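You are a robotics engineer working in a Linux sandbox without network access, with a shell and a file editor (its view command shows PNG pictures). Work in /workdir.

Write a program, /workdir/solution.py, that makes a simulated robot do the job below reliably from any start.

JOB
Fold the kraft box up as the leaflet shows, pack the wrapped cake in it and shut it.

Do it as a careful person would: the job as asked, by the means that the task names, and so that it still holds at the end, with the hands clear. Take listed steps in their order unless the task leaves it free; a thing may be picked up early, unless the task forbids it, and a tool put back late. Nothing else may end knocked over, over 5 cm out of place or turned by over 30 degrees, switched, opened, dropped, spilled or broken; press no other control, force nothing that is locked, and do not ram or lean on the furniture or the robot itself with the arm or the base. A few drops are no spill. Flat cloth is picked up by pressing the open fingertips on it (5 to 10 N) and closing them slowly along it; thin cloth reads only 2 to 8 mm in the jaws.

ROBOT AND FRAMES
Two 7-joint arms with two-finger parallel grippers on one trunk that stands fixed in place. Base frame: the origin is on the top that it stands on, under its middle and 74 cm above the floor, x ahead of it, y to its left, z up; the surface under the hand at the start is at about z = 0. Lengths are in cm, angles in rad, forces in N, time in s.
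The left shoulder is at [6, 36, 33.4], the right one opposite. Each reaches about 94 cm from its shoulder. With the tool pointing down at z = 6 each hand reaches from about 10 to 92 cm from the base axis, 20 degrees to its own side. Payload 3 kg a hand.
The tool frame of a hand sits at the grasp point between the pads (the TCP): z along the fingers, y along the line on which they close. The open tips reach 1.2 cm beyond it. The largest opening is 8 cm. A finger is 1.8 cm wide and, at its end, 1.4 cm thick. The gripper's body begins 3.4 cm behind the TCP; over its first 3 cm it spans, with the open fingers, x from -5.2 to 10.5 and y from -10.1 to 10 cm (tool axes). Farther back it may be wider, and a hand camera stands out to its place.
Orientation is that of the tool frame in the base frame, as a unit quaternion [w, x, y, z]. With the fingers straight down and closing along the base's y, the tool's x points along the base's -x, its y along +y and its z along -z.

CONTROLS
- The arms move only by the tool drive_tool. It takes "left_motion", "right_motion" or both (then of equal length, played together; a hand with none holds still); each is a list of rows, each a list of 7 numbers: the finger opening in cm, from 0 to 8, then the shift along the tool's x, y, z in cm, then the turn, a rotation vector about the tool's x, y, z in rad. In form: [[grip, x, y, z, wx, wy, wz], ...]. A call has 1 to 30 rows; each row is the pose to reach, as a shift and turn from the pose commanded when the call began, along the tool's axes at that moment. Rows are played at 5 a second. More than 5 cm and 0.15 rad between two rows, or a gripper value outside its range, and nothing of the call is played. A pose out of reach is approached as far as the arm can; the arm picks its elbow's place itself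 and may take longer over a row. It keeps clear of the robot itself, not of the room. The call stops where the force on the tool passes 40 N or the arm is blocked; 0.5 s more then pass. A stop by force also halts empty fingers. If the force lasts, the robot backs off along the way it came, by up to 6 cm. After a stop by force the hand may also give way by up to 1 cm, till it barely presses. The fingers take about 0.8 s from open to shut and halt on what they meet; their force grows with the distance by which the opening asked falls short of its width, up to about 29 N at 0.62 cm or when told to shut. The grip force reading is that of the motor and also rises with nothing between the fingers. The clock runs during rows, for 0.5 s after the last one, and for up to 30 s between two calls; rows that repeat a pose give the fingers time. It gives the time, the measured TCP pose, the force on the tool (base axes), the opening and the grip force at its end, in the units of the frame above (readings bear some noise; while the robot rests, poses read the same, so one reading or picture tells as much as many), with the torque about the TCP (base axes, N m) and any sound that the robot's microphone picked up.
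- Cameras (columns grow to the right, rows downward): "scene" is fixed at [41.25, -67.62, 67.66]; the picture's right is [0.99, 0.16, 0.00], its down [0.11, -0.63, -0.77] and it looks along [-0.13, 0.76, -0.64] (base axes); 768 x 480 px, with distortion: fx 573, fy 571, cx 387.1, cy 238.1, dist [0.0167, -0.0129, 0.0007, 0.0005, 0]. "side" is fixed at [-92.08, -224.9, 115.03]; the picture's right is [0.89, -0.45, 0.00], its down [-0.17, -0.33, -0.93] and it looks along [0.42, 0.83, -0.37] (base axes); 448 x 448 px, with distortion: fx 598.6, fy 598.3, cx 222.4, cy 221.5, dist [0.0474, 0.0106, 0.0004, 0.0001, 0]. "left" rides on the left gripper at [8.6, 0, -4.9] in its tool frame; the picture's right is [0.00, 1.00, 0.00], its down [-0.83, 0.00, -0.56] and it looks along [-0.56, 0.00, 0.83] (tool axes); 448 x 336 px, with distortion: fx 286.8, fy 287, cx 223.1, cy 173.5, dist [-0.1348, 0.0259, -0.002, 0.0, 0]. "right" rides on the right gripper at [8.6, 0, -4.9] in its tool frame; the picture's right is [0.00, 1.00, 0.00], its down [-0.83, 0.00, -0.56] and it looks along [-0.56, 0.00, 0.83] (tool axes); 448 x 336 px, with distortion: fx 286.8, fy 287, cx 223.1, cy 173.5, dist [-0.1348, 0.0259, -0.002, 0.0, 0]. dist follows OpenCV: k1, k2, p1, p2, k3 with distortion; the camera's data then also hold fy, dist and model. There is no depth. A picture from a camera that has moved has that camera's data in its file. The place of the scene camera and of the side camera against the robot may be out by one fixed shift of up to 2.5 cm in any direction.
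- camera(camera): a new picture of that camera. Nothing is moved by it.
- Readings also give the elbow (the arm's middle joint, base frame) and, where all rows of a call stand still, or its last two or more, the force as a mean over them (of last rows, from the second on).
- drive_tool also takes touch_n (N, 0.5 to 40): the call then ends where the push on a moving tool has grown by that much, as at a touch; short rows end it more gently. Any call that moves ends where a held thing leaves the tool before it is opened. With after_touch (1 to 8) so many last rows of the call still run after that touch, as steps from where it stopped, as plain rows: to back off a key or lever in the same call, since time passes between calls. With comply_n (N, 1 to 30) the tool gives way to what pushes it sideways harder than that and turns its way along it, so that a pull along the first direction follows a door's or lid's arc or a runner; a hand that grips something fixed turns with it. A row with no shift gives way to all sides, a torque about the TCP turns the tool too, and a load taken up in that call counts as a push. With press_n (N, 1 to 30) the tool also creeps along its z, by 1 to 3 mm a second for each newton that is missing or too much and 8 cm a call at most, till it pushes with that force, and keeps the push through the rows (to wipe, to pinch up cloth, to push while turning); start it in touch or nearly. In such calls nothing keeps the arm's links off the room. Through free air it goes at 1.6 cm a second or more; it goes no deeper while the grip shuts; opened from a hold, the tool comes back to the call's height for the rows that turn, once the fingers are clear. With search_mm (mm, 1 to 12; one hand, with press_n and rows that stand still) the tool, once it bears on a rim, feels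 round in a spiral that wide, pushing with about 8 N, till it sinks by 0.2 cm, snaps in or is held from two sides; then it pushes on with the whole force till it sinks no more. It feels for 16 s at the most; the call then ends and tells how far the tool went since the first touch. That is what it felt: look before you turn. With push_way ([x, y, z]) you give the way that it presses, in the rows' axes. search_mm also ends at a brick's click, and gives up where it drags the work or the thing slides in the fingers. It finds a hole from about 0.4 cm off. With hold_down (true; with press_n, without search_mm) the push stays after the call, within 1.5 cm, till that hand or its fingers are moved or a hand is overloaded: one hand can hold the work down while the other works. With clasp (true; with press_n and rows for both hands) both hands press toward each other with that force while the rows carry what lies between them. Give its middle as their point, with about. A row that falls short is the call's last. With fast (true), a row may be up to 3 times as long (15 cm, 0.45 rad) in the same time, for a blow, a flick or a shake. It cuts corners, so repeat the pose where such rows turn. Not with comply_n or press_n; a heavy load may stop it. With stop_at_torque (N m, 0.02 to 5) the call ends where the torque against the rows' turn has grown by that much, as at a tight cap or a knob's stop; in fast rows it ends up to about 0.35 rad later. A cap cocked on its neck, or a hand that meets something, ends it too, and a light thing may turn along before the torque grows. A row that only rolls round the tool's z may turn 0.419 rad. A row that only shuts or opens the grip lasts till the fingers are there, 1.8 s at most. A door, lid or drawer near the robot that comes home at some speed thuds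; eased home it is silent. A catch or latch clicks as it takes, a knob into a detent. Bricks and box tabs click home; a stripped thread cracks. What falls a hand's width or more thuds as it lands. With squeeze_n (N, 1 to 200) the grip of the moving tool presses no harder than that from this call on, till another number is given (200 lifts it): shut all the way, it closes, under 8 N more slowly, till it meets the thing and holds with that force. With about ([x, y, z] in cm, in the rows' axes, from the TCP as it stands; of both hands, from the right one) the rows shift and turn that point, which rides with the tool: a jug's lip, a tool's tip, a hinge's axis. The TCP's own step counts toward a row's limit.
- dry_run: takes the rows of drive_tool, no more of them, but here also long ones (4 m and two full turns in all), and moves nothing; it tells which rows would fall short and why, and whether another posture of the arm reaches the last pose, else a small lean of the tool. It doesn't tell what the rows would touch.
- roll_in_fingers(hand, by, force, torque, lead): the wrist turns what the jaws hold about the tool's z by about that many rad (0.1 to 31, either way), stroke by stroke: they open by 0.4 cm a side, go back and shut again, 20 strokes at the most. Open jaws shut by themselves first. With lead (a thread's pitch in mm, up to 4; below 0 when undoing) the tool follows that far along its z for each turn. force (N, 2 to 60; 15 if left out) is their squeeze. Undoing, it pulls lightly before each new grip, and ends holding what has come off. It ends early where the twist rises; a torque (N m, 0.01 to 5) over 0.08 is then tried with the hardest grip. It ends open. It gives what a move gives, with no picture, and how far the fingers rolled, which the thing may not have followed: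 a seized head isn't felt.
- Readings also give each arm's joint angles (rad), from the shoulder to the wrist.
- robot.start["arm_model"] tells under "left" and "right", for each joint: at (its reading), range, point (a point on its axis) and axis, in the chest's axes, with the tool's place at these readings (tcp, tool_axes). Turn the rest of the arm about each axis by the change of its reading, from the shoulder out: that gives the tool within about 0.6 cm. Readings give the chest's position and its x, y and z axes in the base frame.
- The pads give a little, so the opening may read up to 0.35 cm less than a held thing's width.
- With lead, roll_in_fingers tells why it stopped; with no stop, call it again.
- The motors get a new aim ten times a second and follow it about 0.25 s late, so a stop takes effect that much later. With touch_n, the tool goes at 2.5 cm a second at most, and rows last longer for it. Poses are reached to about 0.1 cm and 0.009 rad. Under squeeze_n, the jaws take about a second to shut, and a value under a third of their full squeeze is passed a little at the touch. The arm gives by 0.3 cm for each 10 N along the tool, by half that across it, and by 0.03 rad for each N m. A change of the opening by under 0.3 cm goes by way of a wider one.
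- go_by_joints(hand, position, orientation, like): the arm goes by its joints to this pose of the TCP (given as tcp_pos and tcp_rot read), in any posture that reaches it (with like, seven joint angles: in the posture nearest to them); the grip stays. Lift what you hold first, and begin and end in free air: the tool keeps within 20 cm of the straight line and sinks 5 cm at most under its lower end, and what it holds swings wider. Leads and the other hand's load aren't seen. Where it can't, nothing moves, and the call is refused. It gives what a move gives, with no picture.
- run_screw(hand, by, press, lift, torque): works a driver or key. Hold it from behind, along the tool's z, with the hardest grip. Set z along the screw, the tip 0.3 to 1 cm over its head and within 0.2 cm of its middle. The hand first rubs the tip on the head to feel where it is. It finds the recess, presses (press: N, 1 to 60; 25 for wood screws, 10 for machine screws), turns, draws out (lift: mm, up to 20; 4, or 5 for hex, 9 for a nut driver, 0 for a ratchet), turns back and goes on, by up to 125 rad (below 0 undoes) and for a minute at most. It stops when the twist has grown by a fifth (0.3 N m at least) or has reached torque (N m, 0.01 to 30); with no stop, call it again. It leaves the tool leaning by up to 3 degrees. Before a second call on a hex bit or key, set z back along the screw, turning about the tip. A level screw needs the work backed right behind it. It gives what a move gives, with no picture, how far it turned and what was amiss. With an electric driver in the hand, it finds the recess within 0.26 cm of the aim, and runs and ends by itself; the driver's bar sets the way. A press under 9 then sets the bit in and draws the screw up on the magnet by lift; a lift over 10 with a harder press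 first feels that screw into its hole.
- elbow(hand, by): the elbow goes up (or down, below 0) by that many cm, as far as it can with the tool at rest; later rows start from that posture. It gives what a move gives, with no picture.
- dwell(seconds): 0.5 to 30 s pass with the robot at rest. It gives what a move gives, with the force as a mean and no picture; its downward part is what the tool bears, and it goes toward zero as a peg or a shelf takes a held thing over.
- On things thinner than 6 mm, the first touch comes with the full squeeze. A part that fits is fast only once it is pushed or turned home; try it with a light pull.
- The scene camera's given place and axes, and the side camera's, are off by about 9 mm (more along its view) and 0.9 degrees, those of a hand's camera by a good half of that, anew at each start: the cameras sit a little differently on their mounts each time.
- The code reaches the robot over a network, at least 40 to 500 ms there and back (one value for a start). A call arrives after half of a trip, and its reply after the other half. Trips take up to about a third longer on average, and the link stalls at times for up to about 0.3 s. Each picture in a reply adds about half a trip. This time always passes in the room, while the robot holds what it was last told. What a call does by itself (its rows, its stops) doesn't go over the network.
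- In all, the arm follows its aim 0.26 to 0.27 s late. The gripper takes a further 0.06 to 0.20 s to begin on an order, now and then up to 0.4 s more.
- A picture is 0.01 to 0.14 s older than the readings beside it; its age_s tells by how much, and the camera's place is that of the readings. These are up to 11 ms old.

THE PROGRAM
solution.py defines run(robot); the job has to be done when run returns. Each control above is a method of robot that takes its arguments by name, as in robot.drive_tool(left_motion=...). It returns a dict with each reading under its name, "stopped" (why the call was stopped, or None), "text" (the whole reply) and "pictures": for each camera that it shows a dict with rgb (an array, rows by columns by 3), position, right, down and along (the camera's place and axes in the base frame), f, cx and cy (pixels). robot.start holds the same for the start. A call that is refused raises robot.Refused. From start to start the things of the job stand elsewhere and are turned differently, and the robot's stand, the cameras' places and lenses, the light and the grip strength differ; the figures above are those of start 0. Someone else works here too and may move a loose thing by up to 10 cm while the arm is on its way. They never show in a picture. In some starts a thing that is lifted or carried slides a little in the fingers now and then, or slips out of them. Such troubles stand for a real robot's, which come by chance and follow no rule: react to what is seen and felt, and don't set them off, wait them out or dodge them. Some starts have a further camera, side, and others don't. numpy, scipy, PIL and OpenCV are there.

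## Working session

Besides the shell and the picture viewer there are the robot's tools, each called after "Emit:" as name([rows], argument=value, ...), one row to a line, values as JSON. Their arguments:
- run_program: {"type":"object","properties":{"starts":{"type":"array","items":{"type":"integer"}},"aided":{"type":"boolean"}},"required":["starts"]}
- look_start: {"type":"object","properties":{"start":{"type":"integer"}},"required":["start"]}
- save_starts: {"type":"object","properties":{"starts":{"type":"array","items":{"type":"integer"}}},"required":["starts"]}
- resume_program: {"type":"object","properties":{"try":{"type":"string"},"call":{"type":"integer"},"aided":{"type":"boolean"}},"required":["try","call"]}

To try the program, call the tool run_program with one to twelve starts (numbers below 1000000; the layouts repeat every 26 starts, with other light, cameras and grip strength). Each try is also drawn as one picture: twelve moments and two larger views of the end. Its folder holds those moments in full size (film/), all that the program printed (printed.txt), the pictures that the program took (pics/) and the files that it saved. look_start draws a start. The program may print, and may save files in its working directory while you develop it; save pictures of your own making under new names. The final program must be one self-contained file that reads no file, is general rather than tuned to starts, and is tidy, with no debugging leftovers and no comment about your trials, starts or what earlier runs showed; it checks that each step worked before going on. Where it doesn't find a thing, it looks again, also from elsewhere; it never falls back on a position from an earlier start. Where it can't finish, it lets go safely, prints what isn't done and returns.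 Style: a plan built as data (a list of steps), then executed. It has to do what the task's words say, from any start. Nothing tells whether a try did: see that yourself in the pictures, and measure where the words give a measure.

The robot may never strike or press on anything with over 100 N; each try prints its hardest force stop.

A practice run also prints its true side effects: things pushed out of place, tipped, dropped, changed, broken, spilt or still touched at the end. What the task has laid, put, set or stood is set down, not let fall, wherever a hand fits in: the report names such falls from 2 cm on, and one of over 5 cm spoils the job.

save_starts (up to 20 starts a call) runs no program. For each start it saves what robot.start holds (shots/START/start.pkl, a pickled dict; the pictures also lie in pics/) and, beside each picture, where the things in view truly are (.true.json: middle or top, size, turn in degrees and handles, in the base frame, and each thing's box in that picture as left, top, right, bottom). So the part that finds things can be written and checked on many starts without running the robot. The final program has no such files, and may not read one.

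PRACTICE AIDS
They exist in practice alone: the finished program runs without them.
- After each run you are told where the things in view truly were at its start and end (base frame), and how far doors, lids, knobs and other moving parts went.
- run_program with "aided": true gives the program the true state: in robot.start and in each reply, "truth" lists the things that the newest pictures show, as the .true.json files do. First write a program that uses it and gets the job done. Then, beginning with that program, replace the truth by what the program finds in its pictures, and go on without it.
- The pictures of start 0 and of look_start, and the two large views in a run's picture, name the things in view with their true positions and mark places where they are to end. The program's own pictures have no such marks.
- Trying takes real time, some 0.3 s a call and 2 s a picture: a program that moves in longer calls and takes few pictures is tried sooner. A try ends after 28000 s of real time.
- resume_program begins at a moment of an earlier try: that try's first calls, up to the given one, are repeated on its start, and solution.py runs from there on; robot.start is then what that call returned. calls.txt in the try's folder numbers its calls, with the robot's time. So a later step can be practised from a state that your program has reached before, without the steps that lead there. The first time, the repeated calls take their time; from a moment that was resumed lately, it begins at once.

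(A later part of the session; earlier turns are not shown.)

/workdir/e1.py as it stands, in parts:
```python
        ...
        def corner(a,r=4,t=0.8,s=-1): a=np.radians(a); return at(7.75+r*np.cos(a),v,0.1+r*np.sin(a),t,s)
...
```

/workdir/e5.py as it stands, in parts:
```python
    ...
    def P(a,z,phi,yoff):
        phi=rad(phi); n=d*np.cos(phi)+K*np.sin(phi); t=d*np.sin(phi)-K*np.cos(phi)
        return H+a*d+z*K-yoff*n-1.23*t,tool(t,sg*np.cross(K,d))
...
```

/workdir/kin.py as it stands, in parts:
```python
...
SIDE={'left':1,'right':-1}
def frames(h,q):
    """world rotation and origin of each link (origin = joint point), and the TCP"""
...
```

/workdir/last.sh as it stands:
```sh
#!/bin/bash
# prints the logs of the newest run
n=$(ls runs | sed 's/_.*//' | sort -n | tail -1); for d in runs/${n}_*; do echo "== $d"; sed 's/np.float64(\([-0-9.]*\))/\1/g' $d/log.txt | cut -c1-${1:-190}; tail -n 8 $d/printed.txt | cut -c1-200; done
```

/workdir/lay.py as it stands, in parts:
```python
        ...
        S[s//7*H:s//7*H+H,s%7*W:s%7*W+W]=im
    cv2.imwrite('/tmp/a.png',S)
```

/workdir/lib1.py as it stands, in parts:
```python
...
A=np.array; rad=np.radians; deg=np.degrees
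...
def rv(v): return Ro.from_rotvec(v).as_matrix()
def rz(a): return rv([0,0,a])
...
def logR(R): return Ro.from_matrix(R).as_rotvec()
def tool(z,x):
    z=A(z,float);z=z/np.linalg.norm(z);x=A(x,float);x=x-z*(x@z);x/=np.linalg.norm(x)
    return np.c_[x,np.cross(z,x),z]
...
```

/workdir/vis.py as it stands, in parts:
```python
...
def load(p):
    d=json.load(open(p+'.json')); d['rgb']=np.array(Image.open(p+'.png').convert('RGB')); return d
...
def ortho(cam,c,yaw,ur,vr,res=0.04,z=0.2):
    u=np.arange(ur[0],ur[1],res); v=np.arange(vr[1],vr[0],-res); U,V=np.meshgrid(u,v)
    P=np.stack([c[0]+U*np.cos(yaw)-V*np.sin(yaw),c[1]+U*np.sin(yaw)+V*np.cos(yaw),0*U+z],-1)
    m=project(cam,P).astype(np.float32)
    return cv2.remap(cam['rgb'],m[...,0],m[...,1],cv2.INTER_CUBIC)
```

Emit:
run_program(starts=[9,35], aided=true)

```text
start 9: the program crashed; ended at 66 s after 37 calls; force stops 0; side effects: none; picture: runs/028_start9/film.png
truly, at the start (base frame, cm): kraft box middle [18.1, 8.8, 0.1], turned -59.0 degrees; wrapped cake middle [21.5, -27.0, 2.7], turned -89.0 degrees; kraft box inside top [18.4, 9.1, 0.2], turned -59.0 degrees; kraft box tuck flap middle [42.5, 23.7, 0.1], turned to -0.0 degrees (shut 90.0, open 0.0); kraft box lid middle [34.5, 18.9, 0.1], turned to -0.0 degrees (shut 90.0, open 0.0); box leaflet middle [59.7, 2.7, 13.3], turned -99.0 degrees; kraft box right lid wing middle [40.1, 9.9, 0.1], turned to 0.0 degrees (shut 90.0, open 0.0); kraft box left lid wing middle [29.2, 27.9, 0.1], turned to 0.0 degrees (shut 90.0, open 0.0); kraft box back wall middle [26.4, 13.9, 0.1], turned to -0.0 degrees (shut 90.0, open 0.0); kraft box right back ear middle [32.0, 4.3, 0.1], turned to 0.0 degrees (shut 90.0, open 0.0);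 kraft box left back ear middle [20.5, 23.3, 0.1], turned to 0.0 degrees (shut 90.0, open 0.0); kraft box right inner wall middle [28.4, -8.1, 0.1], turned to 0.0 degrees (shut 90.0, open 0.0); cake tray middle [21.5, -27.0, 0.6], turned -89.0 degrees; kraft box right wall top middle [26.4, -4.9, 0.1], turned to 0.0 degrees (shut 90.0, open 0.0)
truly, at the end (base frame, cm): kraft box middle [17.9, 8.6, 0.1], turned -58.0 degrees; wrapped cake middle [21.5, -27.0, 2.7], turned -89.0 degrees; kraft box inside top [18.2, 8.8, 0.2], turned -58.0 degrees; kraft box left lid wing middle [28.8, 27.7, 0.1], turned to 0.7 degrees (shut 90.0, open 0.0); kraft box lid middle [34.3, 18.8, 0.1], turned to 0.0 degrees (shut 90.0, open 0.0); kraft box left back ear middle [20.1, 23.0, 0.1], turned to 0.1 degrees (shut 90.0, open 0.0); kraft box tuck flap middle [42.1, 23.7, 0.1], turned to 0.6 degrees (shut 90.0, open 0.0); kraft box back wall middle [26.1, 13.7, 0.1], turned to -0.0 degrees (shut 90.0, open 0.0); kraft box left outer wall middle [11.4, 18.9, 0.1], turned to 0.0 degrees (shut 90.0, open 0.0); kraft box left wall top middle [9.4, 22.2, 0.1], turned to 0.0 degrees (shut 90.0, open 0.0); kraft box right lid wing middle [39.9, 9.9, 0.2], turned to 1.0 degrees (shut 90.0, open 0.0); kraft box left inner wall middle [7.4, 25.4, 0.1], turned to 0.0 degrees (shut 90.0, open 0.0); kraft box right back ear middle [31.9, 4.2, 0.1], turned to 0.1 degrees (shut 90.0, open 0.0); kraft box left front ear middle [3.9, 12.9, 0.1], turned to 0.0 degrees (shut 90.0, open 0.0); kraft box right outer wall middle [24.4, -1.8, 0.1], turned to -0.0 degrees (shut 90.0, open 0.0); kraft box front wall middle [9.7, 3.5, 0.1], turned to 0.0 degrees (shut 90.0, open 0.0)
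truly, parts that move: kraft box tuck flap turns from 90 (shut) to 0 (open) degrees: -0 at the start, -0 to 0.6 on the way, 0.6 at the end; kraft box lid turns from 90 (shut) to 0 (open) degrees: -0 at the start, -0 to -0 on the way, 0 at the end; kraft box right lid wing turns from 90 (shut) to 0 (open) degrees: 0 at the start, 0 to 1.1 on the way, 1 at the end; kraft box left lid wing turns from 90 (shut) to 0 (open) degrees: 0 at the start, 0 to 0.7 on the way, 0.7 at the end; kraft box back wall turns from 90 (shut) to 0 (open) degrees: -0 at the start, -0 to -0 on the way, -0 at the end; kraft box right back ear turns from 90 (shut) to 0 (open) degrees: 0 at the start, 0 to 0.1 on the way, 0.1 at the end; kraft box left back ear turns from 90 (shut) to 0 (open) degrees: 0 at the start, 0 to 0.1 on the way, 0.1 at the end; kraft box right inner wall turns from 90 (shut) to 0 (open) degrees: 0 at the start, 0 to 0 on the way, 0 at the end
Traceback (most recent call last):
  File "solution.py", line 143, in run
    goto(b,h,*P(-a,8,t0,-g/2-1.45)); b.look(h)
    ~~~~^^^^^^^^^^^^^^^^^^^^^^^^^^^
  File "solution.py", line 118, in goto
    b.got(b.r.go_by_joints(hand=h,position=list(map(float,p)),orientation=R2q(R),like=list(map(float,q)))); b.sync(h)
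          ~~~~~~~~~~~~~~~~^^^^^^^^^^^^^^^^^^^^^^^^^^^^^^^^^^^^^^^^^^^^^^^^^^^^^^^^^^^^^^^^^^^^^^^^^^^^^^^
Refused: it found no way there; nothing moved

start 35: the program crashed; ended at 54 s after 34 calls; force stops 0; side effects: none; picture: runs/028_start35/film.png
truly, at the start (base frame, cm): kraft box middle [18.1, 8.8, 0.1], turned -59.0 degrees; wrapped cake middle [21.5, -27.1, 2.7], turned -89.0 degrees; kraft box inside top [18.4, 9.0, 0.2], turned -59.0 degrees; box leaflet middle [59.7, 2.7, 13.3], turned -99.0 degrees; kraft box tuck flap middle [42.5, 23.7, 0.1], turned to -0.0 degrees (shut 90.0, open 0.0); kraft box right lid wing middle [40.1, 9.9, 0.1], turned to 0.0 degrees (shut 90.0, open 0.0); kraft box lid middle [34.6, 18.9, 0.1], turned to -0.0 degrees (shut 90.0, open 0.0); kraft box left lid wing middle [29.2, 27.9, 0.1], turned to 0.0 degrees (shut 90.0, open 0.0); kraft box right back ear middle [32.0, 4.3, 0.1], turned to 0.0 degrees (shut 90.0, open 0.0); kraft box back wall middle [26.4, 13.9, 0.1], turned to -0.0 degrees (shut 90.0, open 0.0); kraft box left back ear middle [20.5, 23.3, 0.1], turned to 0.0 degrees (shut 90.0, open 0.0)
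truly, at the end (base frame, cm): kraft box middle [16.2, 7.9, 0.1], turned -58.0 degrees; wrapped cake middle [21.5, -27.1, 2.7], turned -89.0 degrees; kraft box inside top [16.5, 8.1, 0.2], turned -58.0 degrees; kraft box left lid wing middle [27.2, 27.0, 0.1], turned to 0.7 degrees (shut 90.0, open 0.0); kraft box lid middle [32.6, 18.0, 0.1], turned to 0.0 degrees (shut 90.0, open 0.0); kraft box left back ear middle [18.5, 22.3, 0.1], turned to 0.1 degrees (shut 90.0, open 0.0); kraft box tuck flap middle [40.5, 22.8, 0.1], turned to 0.1 degrees (shut 90.0, open 0.0); kraft box back wall middle [24.5, 13.0, 0.1], turned to -0.0 degrees (shut 90.0, open 0.0); kraft box left outer wall middle [9.8, 18.3, 0.1], turned to -0.0 degrees (shut 90.0, open 0.0); kraft box left wall top middle [7.8, 21.6, 0.1], turned to 0.0 degrees (shut 90.0, open 0.0); kraft box right lid wing middle [38.2, 9.1, 0.1], turned to 0.7 degrees (shut 90.0, open 0.0); kraft box left inner wall middle [5.8, 24.8, 0.1], turned to 0.0 degrees (shut 90.0, open 0.0); kraft box right back ear middle [30.1, 3.4, 0.1], turned to 0.2 degrees (shut 90.0, open 0.0); kraft box left front ear middle [2.2, 12.4, 0.1], turned to 0.0 degrees (shut 90.0, open 0.0); kraft box right outer wall middle [22.6, -2.5, 0.1], turned to -0.0 degrees (shut 90.0, open 0.0); kraft box front wall middle [7.9, 2.8, 0.1], turned to 0.0 degrees (shut 90.0, open 0.0)
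truly, parts that move: kraft box tuck flap turns from 90 (shut) to 0 (open) degrees: -0 at the start, -0 to 0.2 on the way, 0.1 at the end; kraft box right lid wing turns from 90 (shut) to 0 (open) degrees: 0 at the start, 0 to 0.7 on the way, 0.7 at the end; kraft box lid turns from 90 (shut) to 0 (open) degrees: -0 at the start, -0.1 to -0 on the way, 0 at the end; kraft box left lid wing turns from 90 (shut) to 0 (open) degrees: 0 at the start, 0 to 0.7 on the way, 0.7 at the end; kraft box right back ear turns from 90 (shut) to 0 (open) degrees: 0 at the start, 0 to 0.2 on the way, 0.2 at the end; kraft box back wall turns from 90 (shut) to 0 (open) degrees: -0 at the start, -0 to 0.1 on the way, -0 at the end; kraft box left back ear turns from 90 (shut) to 0 (open) degrees: 0 at the start, 0 to 0.1 on the way, 0.1 at the end; kraft box right inner wall turns from 90 (shut) to 0 (open) degrees: 0 at the start, 0 to 0 on the way, 0 at the end
Traceback (most recent call last):
  File "solution.py", line 143, in run
    goto(b,h,*P(-a,8,t0,-g/2-1.45)); b.look(h)
    ~~~~^^^^^^^^^^^^^^^^^^^^^^^^^^^
  File "solution.py", line 118, in goto
    b.got(b.r.go_by_joints(hand=h,position=list(map(float,p)),orientation=R2q(R),like=list(map(float,q)))); b.sync(h)
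          ~~~~~~~~~~~~~~~~^^^^^^^^^^^^^^^^^^^^^^^^^^^^^^^^^^^^^^^^^^^^^^^^^^^^^^^^^^^^^^^^^^^^^^^^^^^^^^^
Refused: it found no way there; nothing moved
```

```bash
cd /workdir && ./last.sh 130
```

```text
== runs/028_start35
--- right lid wing 8 3 0.6
press0 A -1.74 0.21 B 6.70 0.04 F 1.8 7.8 g=6.99/0 | 0.1
shut A -1.55 0.21 B 6.44 0.06 F 1.5 8.8 g=6.54/6 | 0.0
tilt A -1.69 0.16 B 4.02 3.19 F 0.4 1.5 g=5.01/0 | 0.7
rel A -2.24 7.98 B 7.09 8.00 F -0.5 -0.1 g=7.88/0 | 0.7
--- tuck flap 8 3 0.6
press1 A -1.49 0.19 B 7.22 0.03 F -3.8 7.6 g=7.26/1 | 0.2
shut A 1.07 0.23 B 4.88 0.16 F 1.1 7.9 g=2.36/2 | 0.0
tilt A 1.06 0.33 B 2.34 1.00 F -0.1 0.1 g=0.00/27 | 0.0
rel A -2.12 8.07 B 7.25 8.07 F -0.4 0.0 g=7.92/0 | 0.0
--- left lid wing 8 3 0.6
press0 A -1.69 0.20 B 6.90 0.05 F -0.5 6.7 g=7.14/0 | 0.1
shut A -1.47 0.19 B 6.59 0.06 F -2.3 8.9 g=6.62/4 | 0.3
tilt A -1.66 0.21 B 3.98 3.22 F -0.5 2.0 g=4.94/0 | 0.7
rel A -2.26 7.86 B 7.13 7.86 F -0.7 -0.5 g=7.94/0 | 0.7
--- left back ear 8 3 0.6
    b.got(b.r.go_by_joints(hand=h,position=list(map(float,p)),orientation=R2q(R),like=list(map(float,q)))); b.sync(h)
          ~~~~~~~~~~~~~~~~^^^^^^^^^^^^^^^^^^^^^^^^^^^^^^^^^^^^^^^^^^^^^^^^^^^^^^^^^^^^^^^^^^^^^^^^^^^^^^^
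    return self._answer()
           ~~~~~~~~~~~~^^
Refused: it found no way there; nothing moved
== runs/028_start9
--- right lid wing 12 4 0.6
press0 A -1.74 0.18 B 6.79 0.02 F 2.2 9.1 g=7.09/0 | 0.1
shut A -1.62 0.19 B 6.55 0.02 F -0.1 9.3 g=6.72/3 | 0.1
tilt A -1.45 0.20 B 4.14 3.17 F -0.8 2.7 g=4.88/0 | 1.1
rel A -2.26 7.81 B 7.04 7.79 F -0.3 0.1 g=7.85/0 | 1.1
--- tuck flap 12 4 0.6
press1 A -1.57 0.21 B 7.27 0.04 F -0.3 12.3 g=7.39/0 | 0.1
shut A -1.29 0.20 B 6.92 0.05 F -0.5 10.5 g=6.76/5 | 0.1
tilt A -1.55 0.19 B 4.33 3.32 F -4.7 8.6 g=5.21/0 | 0.6
rel A -2.18 7.89 B 7.24 7.89 F 0.2 0.5 g=7.97/0 | 0.6
--- left lid wing 12 4 0.6
press2 A -1.62 0.22 B 6.91 0.05 F 0.3 10.6 g=7.08/0 | 0.1
shut A -1.28 0.21 B 6.65 0.04 F 0.7 9.1 g=6.48/6 | 0.1
tilt A -1.41 0.16 B 3.53 2.77 F -0.7 1.7 g=4.13/0 | 0.7
rel A -2.30 7.87 B 7.02 7.92 F -0.6 -0.6 g=7.87/0 | 0.7
--- left back ear 12 4 0.6
    b.got(b.r.go_by_joints(hand=h,position=list(map(float,p)),orientation=R2q(R),like=list(map(float,q)))); b.sync(h)
          ~~~~~~~~~~~~~~~~^^^^^^^^^^^^^^^^^^^^^^^^^^^^^^^^^^^^^^^^^^^^^^^^^^^^^^^^^^^^^^^^^^^^^^^^^^^^^^^
    return self._answer()
           ~~~~~~~~~~~~^^
Refused: it found no way there; nothing moved
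```

```bash
cd /workdir
cat > pl.py <<'E'
"""vectorised arm model"""
def unit(v): return v/np.maximum(np.linalg.norm(v,axis=-1,keepdims=True),1e-9)
def dot(a,b): return (a*b).sum(-1,keepdims=True)
HAND=A([(0,0,0,1.6),(0,0,-2.6,2.4)]+[(0,y,z,3.) for y in(-7.4,-3.7,0,3.7,7.4) for z in(-6.2,-9)]+[(-3.6,0,-6.6,2.4),(5,0,-8,1.9),(7.4,0,-7.3,1.9),(9.7,0,-6.6,2.1)]+[(0,0,z,4.6) for z in(-14,-18,-22,-25)])
RADII=np.r_[HAND[:,3],4.8,5.2,5,5,5,6.5,6.5,6.5,7,6.5,6.5]
def arm(h,p,R):
    """elbow-up posture for tool poses: joints, spare room to joint limits (cm-like), sphere centres"""
    s=SIDE[h]; S=A([6,36.*s,33.4]); z=R[...,2]; F=p-20.7*z; up=A([0,0,1.])
    f=unit((F-S)*[1,1,0])-up; a,b=np.hypot(31.6,8.25),np.hypot(38.4,8.25); ta,tb=np.arctan2(8.25,31.6),np.arctan2(8.25,38.4)
    e=unit(f-dot(f,z)*z)
    for k in range(14):
        W=F-8.8*e; d=W-S; o=unit(d*[1,1,0]); D=np.clip(np.linalg.norm(d,axis=-1,keepdims=True),8,71.9)
        q2=np.arctan2(dot(d,o),d[...,2:])-np.arccos((a*a+D*D-b*b)/(2*a*D))-ta
        q4=np.pi+ta+tb-np.arccos((a*a+b*b-D*D)/(2*a*b)); f=o*np.sin(q2+q4)+up*np.cos(q2+q4)
        new=unit(f-dot(f,z)*z); err=np.linalg.norm(new-e,axis=-1); e=unit(e+1.5*new)
    y4=np.cross(up,o); x4=np.cross(y4,f); y6=np.cross(e,z); x=R[...,0]
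    q7=-s*np.arctan2(dot(x,y6),-dot(x,e))
    q=np.concatenate([-s*np.arctan2(o[...,1:2],o[...,:1]),q2,0*q2,q4,-s*np.arctan2(-dot(y6,x4),dot(y6,y4)),np.arccos(np.clip(dot(f,z),-1,1)),(q7+0.785+np.pi)%(2*np.pi)-np.pi-0.785],-1)
    spare=np.minimum.reduce([D[...,0]-21.8,69-D[...,0],15*(q[...,5]-0.15),10*(2.8-q[...,5]),10*(2.65-abs(q[...,6]+0.785)),10*(2.3-abs(q[...,4])),10*(2.6-abs(q[...,0])),10*(1.6-abs(q[...,1])),5-200*err])
    E=S+a*(o*np.sin(q2+ta)+up*np.cos(q2+ta)); K=W-22*f
    rest=[(F+W)/2,W,W-8*y6,W-7.5*y6-6*f,W-7*y6-12*f,K,K+(E-K)/3,K+(E-K)*2/3,E,(2*E+S)/3,(E+2*S)/3]
    return q,spare,np.concatenate([p[...,None,:]+HAND[:,:3]@np.swapaxes(R,-1,-2),np.stack(rest,-2)],-2)
def between(P,Q):
    d=(P*P).sum(-1)[...,:,None]+(Q*Q).sum(-1)[...,None,:]-2*P@np.swapaxes(Q,-1,-2)
    return (np.sqrt(np.maximum(d,0))-RADII[:,None]-RADII).min((-1,-2))
def fixed(P,skip=0):
    """distance of points to the pole and the arms' columns"""
    x,y,z=P[...,0],P[...,1],P[...,2]
    d=np.minimum(np.maximum(np.hypot(np.maximum(x,np.minimum(0,x+8)),y)-5.5,z-11),np.hypot((x+0.4*np.maximum(z-8,0))*0.93,y)-2.5)
    for s in(1,-1):
        r=np.hypot(np.maximum(x-6,np.minimum(0,x+1)),y-36*s)
        d=np.minimum(d,np.maximum(r-9.3,z-14))
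        if s!=skip: d=np.minimum(d,np.minimum(np.maximum(np.hypot(x-6,y-36*s)-7,z-33),np.sqrt((x-6)**2+(y-36*s)**2+(z-33.4)**2)-12.5))
    return d
def slab(P,c,yaw,a,b,top):
    X=(P[...,:2]-c[:2])@rz(yaw)[:2,:2]; u,v,w=abs(X[...,0])-a/2,abs(X[...,1])-b/2,P[...,2]-top
    return np.sqrt(np.maximum(u,0)**2+np.maximum(v,0)**2+np.maximum(w,0)**2)+np.minimum(np.maximum(np.maximum(u,v),w),0),X
E
cat > t1.py <<'E'
exec(open('lib1.py').read()+open('kin.py').read()+open('pl.py').read())
rng=np.random.default_rng(0)
for h in('left','right'):
    worst=0;n=0
    for k in range(300):
        p=A([rng.uniform(10,45),rng.uniform(-25,25),rng.uniform(1,15)]); R=rv(rng.normal(0,0.4,3)*[1,1,0])@rz(rng.uniform(-3,3))@tool([0,0,-1],[-1,0,0])
        q,sp,C=arm(h,p,R)
        if sp>0: _,pp,RR=frames(h,q); worst=max(worst,np.linalg.norm(pp-p),10*np.linalg.norm(logR(RR.T@R))); n+=1
    print(h,n,worst)
import time; t=time.time(); arm('left',rng.uniform(0,40,(13000,3)),np.tile(R,(13000,1,1))); print(time.time()-t)
E
python3 t1.py
cat > t2.py <<'E'
exec(open('lib1.py').read()); from vis import *
ims=[]
for s in (2,4,5,7,8,10,15,17,20,22,24,0):
    c=load(f'shots/{s}/pics/000_scene'); im=ortho(c,(0,0),0,(-40,75),(-75,75),res=0.4,z=0).copy()
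    for x in range(-30,71,10): cv2.line(im,(int((x+40)/0.4),0),(int((x+40)/0.4),375),(255,0,0) if x in(0,30) else (0,0,255),1)
    cv2.putText(im,str(s),(3,16),0,0.6,(255,255,255),2); ims.append(im)
Image.fromarray(np.vstack([np.hstack(ims[:6]),np.hstack(ims[6:])])).save('/tmp/a.png')
E
python3 t2.py
```

```text
left 199 1.721300929539062e-06
right 195 6.0687486632533925e-06
0.06366586685180664
```

View /tmp/a.png

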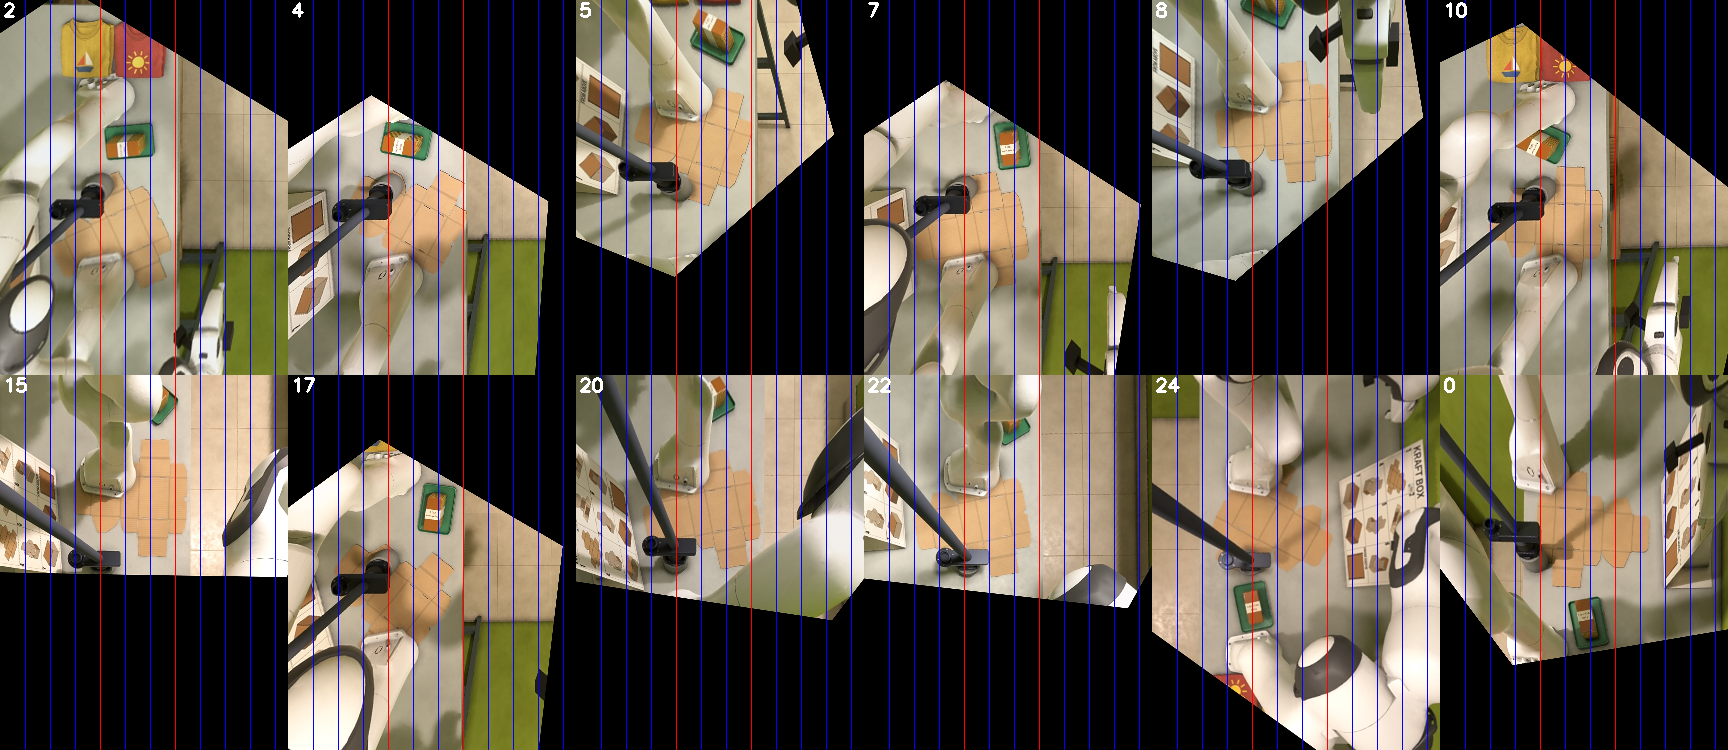

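```bash
cd /workdir; ls; cat lib1.py
```

```text
e1.py
e2.py
e3.py
e4.py
e5.py
geo.py
kin.py
last.sh
lay.pkl
lay.py
lib0.py
lib1.py
mk.py
pics
pl.py
runs
shots
solution.py
start0
summ.py
t1.py
t2.py
vis.py
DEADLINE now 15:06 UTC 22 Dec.
WORKS: edge lift, closed fingers x-face vertical, TCP z 1.27-1.31 (settled on measured), over-push 0.35cm (~7N), arc about hinge -> wing carried to 68deg on its end face.
Crease: 68.5->32.2 rest; 89.2->43.3; 29.7->10; i.e. rest ~0.536*(peak-8.4); no recovery with time. Chain (side flap) lift works w/ outer face over-push .25, lost at ~53deg total when radius too large. Wing pinch across width fails.
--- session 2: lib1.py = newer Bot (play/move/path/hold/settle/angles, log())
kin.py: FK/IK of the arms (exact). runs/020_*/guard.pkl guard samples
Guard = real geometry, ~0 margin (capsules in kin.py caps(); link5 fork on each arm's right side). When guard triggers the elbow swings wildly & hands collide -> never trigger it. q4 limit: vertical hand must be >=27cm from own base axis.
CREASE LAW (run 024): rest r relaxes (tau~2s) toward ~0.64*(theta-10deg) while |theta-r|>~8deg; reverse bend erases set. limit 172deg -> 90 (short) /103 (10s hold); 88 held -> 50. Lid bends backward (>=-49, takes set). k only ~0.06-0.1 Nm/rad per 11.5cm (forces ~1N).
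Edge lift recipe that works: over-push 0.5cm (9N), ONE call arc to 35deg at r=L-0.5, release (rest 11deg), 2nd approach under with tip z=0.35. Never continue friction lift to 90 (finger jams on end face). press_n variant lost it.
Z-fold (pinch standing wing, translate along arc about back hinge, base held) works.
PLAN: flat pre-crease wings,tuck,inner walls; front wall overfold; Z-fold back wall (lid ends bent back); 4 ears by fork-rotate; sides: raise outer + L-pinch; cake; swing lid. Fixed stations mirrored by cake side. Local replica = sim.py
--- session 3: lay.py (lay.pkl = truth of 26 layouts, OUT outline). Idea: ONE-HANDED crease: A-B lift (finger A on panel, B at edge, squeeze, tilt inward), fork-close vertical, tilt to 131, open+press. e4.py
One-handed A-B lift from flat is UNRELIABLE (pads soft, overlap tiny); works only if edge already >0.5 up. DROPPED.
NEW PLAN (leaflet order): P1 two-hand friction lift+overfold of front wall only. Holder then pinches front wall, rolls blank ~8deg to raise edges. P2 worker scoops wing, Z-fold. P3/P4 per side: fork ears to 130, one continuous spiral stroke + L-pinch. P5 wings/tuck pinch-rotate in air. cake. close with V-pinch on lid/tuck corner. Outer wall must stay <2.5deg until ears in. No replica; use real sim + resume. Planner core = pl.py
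import numpy as np, builtins
from scipy.spatial.transform import Rotation as Ro
A=np.array; rad=np.radians; deg=np.degrees
def q2R(q): return Ro.from_quat([q[1],q[2],q[3],q[0]]).as_matrix()
def R2q(R):
    q=Ro.from_matrix(R).as_quat(); return [float(q[3]),float(q[0]),float(q[1]),float(q[2])]
def rv(v): return Ro.from_rotvec(v).as_matrix()
def rz(a): return rv([0,0,a])
def ry(a): return rv([0,a,0])
def rx(a): return rv([a,0,0])
def logR(R): return Ro.from_matrix(R).as_rotvec()
def tool(z,x):
    z=A(z,float);z=z/np.linalg.norm(z);x=A(x,float);x=x-z*(x@z);x/=np.linalg.norm(x)
    return np.c_[x,np.cross(z,x),z]
_LOG=None
def log(*a):
    global _LOG
    if _LOG is None: _LOG=open('log.txt','w')
    builtins.print(*a,file=_LOG,flush=True)
SHORT={'front wall':'F','back wall':'B','left front ear':'lfe','right front ear':'rfe','left back ear':'lbe','right back ear':'rbe','left outer wall':'lo','left wall top':'lt','left inner wall':'li','right outer wall':'ro','right wall top':'rt','right inner wall':'ri','lid':'L','left lid wing':'lw','right lid wing':'rw','tuck flap':'T'}
class Bot:
    def __init__(s,robot):
        s.r=robot; s.last=robot.start; s.T={}
        s.cmd={h:s.pose(h) for h in('left','right')}
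        s.g={h:min(8,max(0,s.last[h+'_gripper_width'])) for h in('left','right')}
        s.got(robot.start)
    def got(s,r):
        if 'left_tcp_pos' in r: s.last=r
        tr=r.get('truth') or []
        s.fresh={x['name']:x for x in (tr['things'] if isinstance(tr,dict) else tr)}; s.T.update(s.fresh)
        for l in r.get('text','').split('\n'):
            if l and not l.startswith(('left_','right_','chest','time_s','right joints','left joints','truth','picture','stops so','hardest press','taken')): log('   !!',l[:220])
        return r
    def pose(s,h): return A(s.last[h+'_tcp_pos'],float),q2R(s.last[h+'_tcp_rot'])
    def force(s,h): return A(s.last[h+'_contact_force'],float)
    def sync(s,h): s.cmd[h]=s.pose(h)
    def play(s,paths,v=4.5,w=0.14,**kw):
        """paths: hand -> list of (p,R,g), equal lengths"""
        prev={h:(*s.cmd[h],s.g[h]) for h in paths}; rows={h:[] for h in paths}
        for i in range(len(next(iter(paths.values())))):
            nx={h:(A(P[i][0],float),prev[h][1] if P[i][1] is None else P[i][1],prev[h][2] if P[i][2] is None else P[i][2]) for h,P in paths.items()}
            d={h:logR(prev[h][1].T@nx[h][1]) for h in paths}
            n=int(max(1,*[np.ceil(np.linalg.norm(nx[h][0]-prev[h][0])/v-1e-6) for h in paths],*[np.ceil(np.linalg.norm(d[h])/w) for h in paths]))
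            for h in paths:
                (p,R,g),(q,Q,G)=prev[h],nx[h]
                rows[h]+=[(p+(q-p)*k/n,R@rv(d[h]*k/n),g+(G-g)*k/n) for k in range(1,n+1)]
            prev=nx
        N=len(next(iter(rows.values())))
        for i in range(0,N,30):
            a={}
            for h in rows:
                pc,Rc=s.cmd[h]
                a[h+'_motion']=[[float(np.clip(g,0,8)),*map(float,Rc.T@(p-pc)),*map(float,logR(Rc.T@R))] for p,R,g in rows[h][i:i+30]]
            r=s.got(s.r.drive_tool(**a,**kw))
            for h in rows: p,R,g=rows[h][i:i+30][-1]; s.cmd[h]=(p,R); s.g[h]=g
            if r['stopped'] or 'out of reach' in r['text']:
                for h in rows: s.sync(h)
                return False
        return True
    def move(s,h,p,R=None,g=None,**kw): return s.play({h:[(p,R,g)]},**kw)
    def path(s,h,P,**kw): return s.play({h:[(*x,None,None)[:3] for x in P]},**kw)
    def grip(s,h,g,**kw): return s.move(h,*s.cmd[h],g,**kw)
    def settle(s,h,p,R,tol=0.025,n=4):
        for k in range(n):
            q,Q=s.pose(h)
            if np.abs(q-p).max()<2*tol and abs(q[2]-p[2])<tol: break
            s.sync(h); s.path(h,[(p,R)]*2)
        s.sync(h)
    def hold(s,h,p,R,g=0,f=20):
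        s.move(h,p+[0,0,6],R,g); s.sync(h); s.move(h,p+[0,0,1.9],R); s.sync(h); s.move(h,p+[0,0,1.0],R,v=0.2,touch_n=4)
        s.move(h,s.cmd[h][0],press_n=f,hold_down=True)
    def angles(s): return ' '.join('%s=%.1f'%(SHORT[n[10:]],x['now']) for n,x in s.fresh.items() if n[10:] in SHORT and abs(x['now'])>0.3)
    def look(s,c): return s.got(s.r.camera(camera=c))
```

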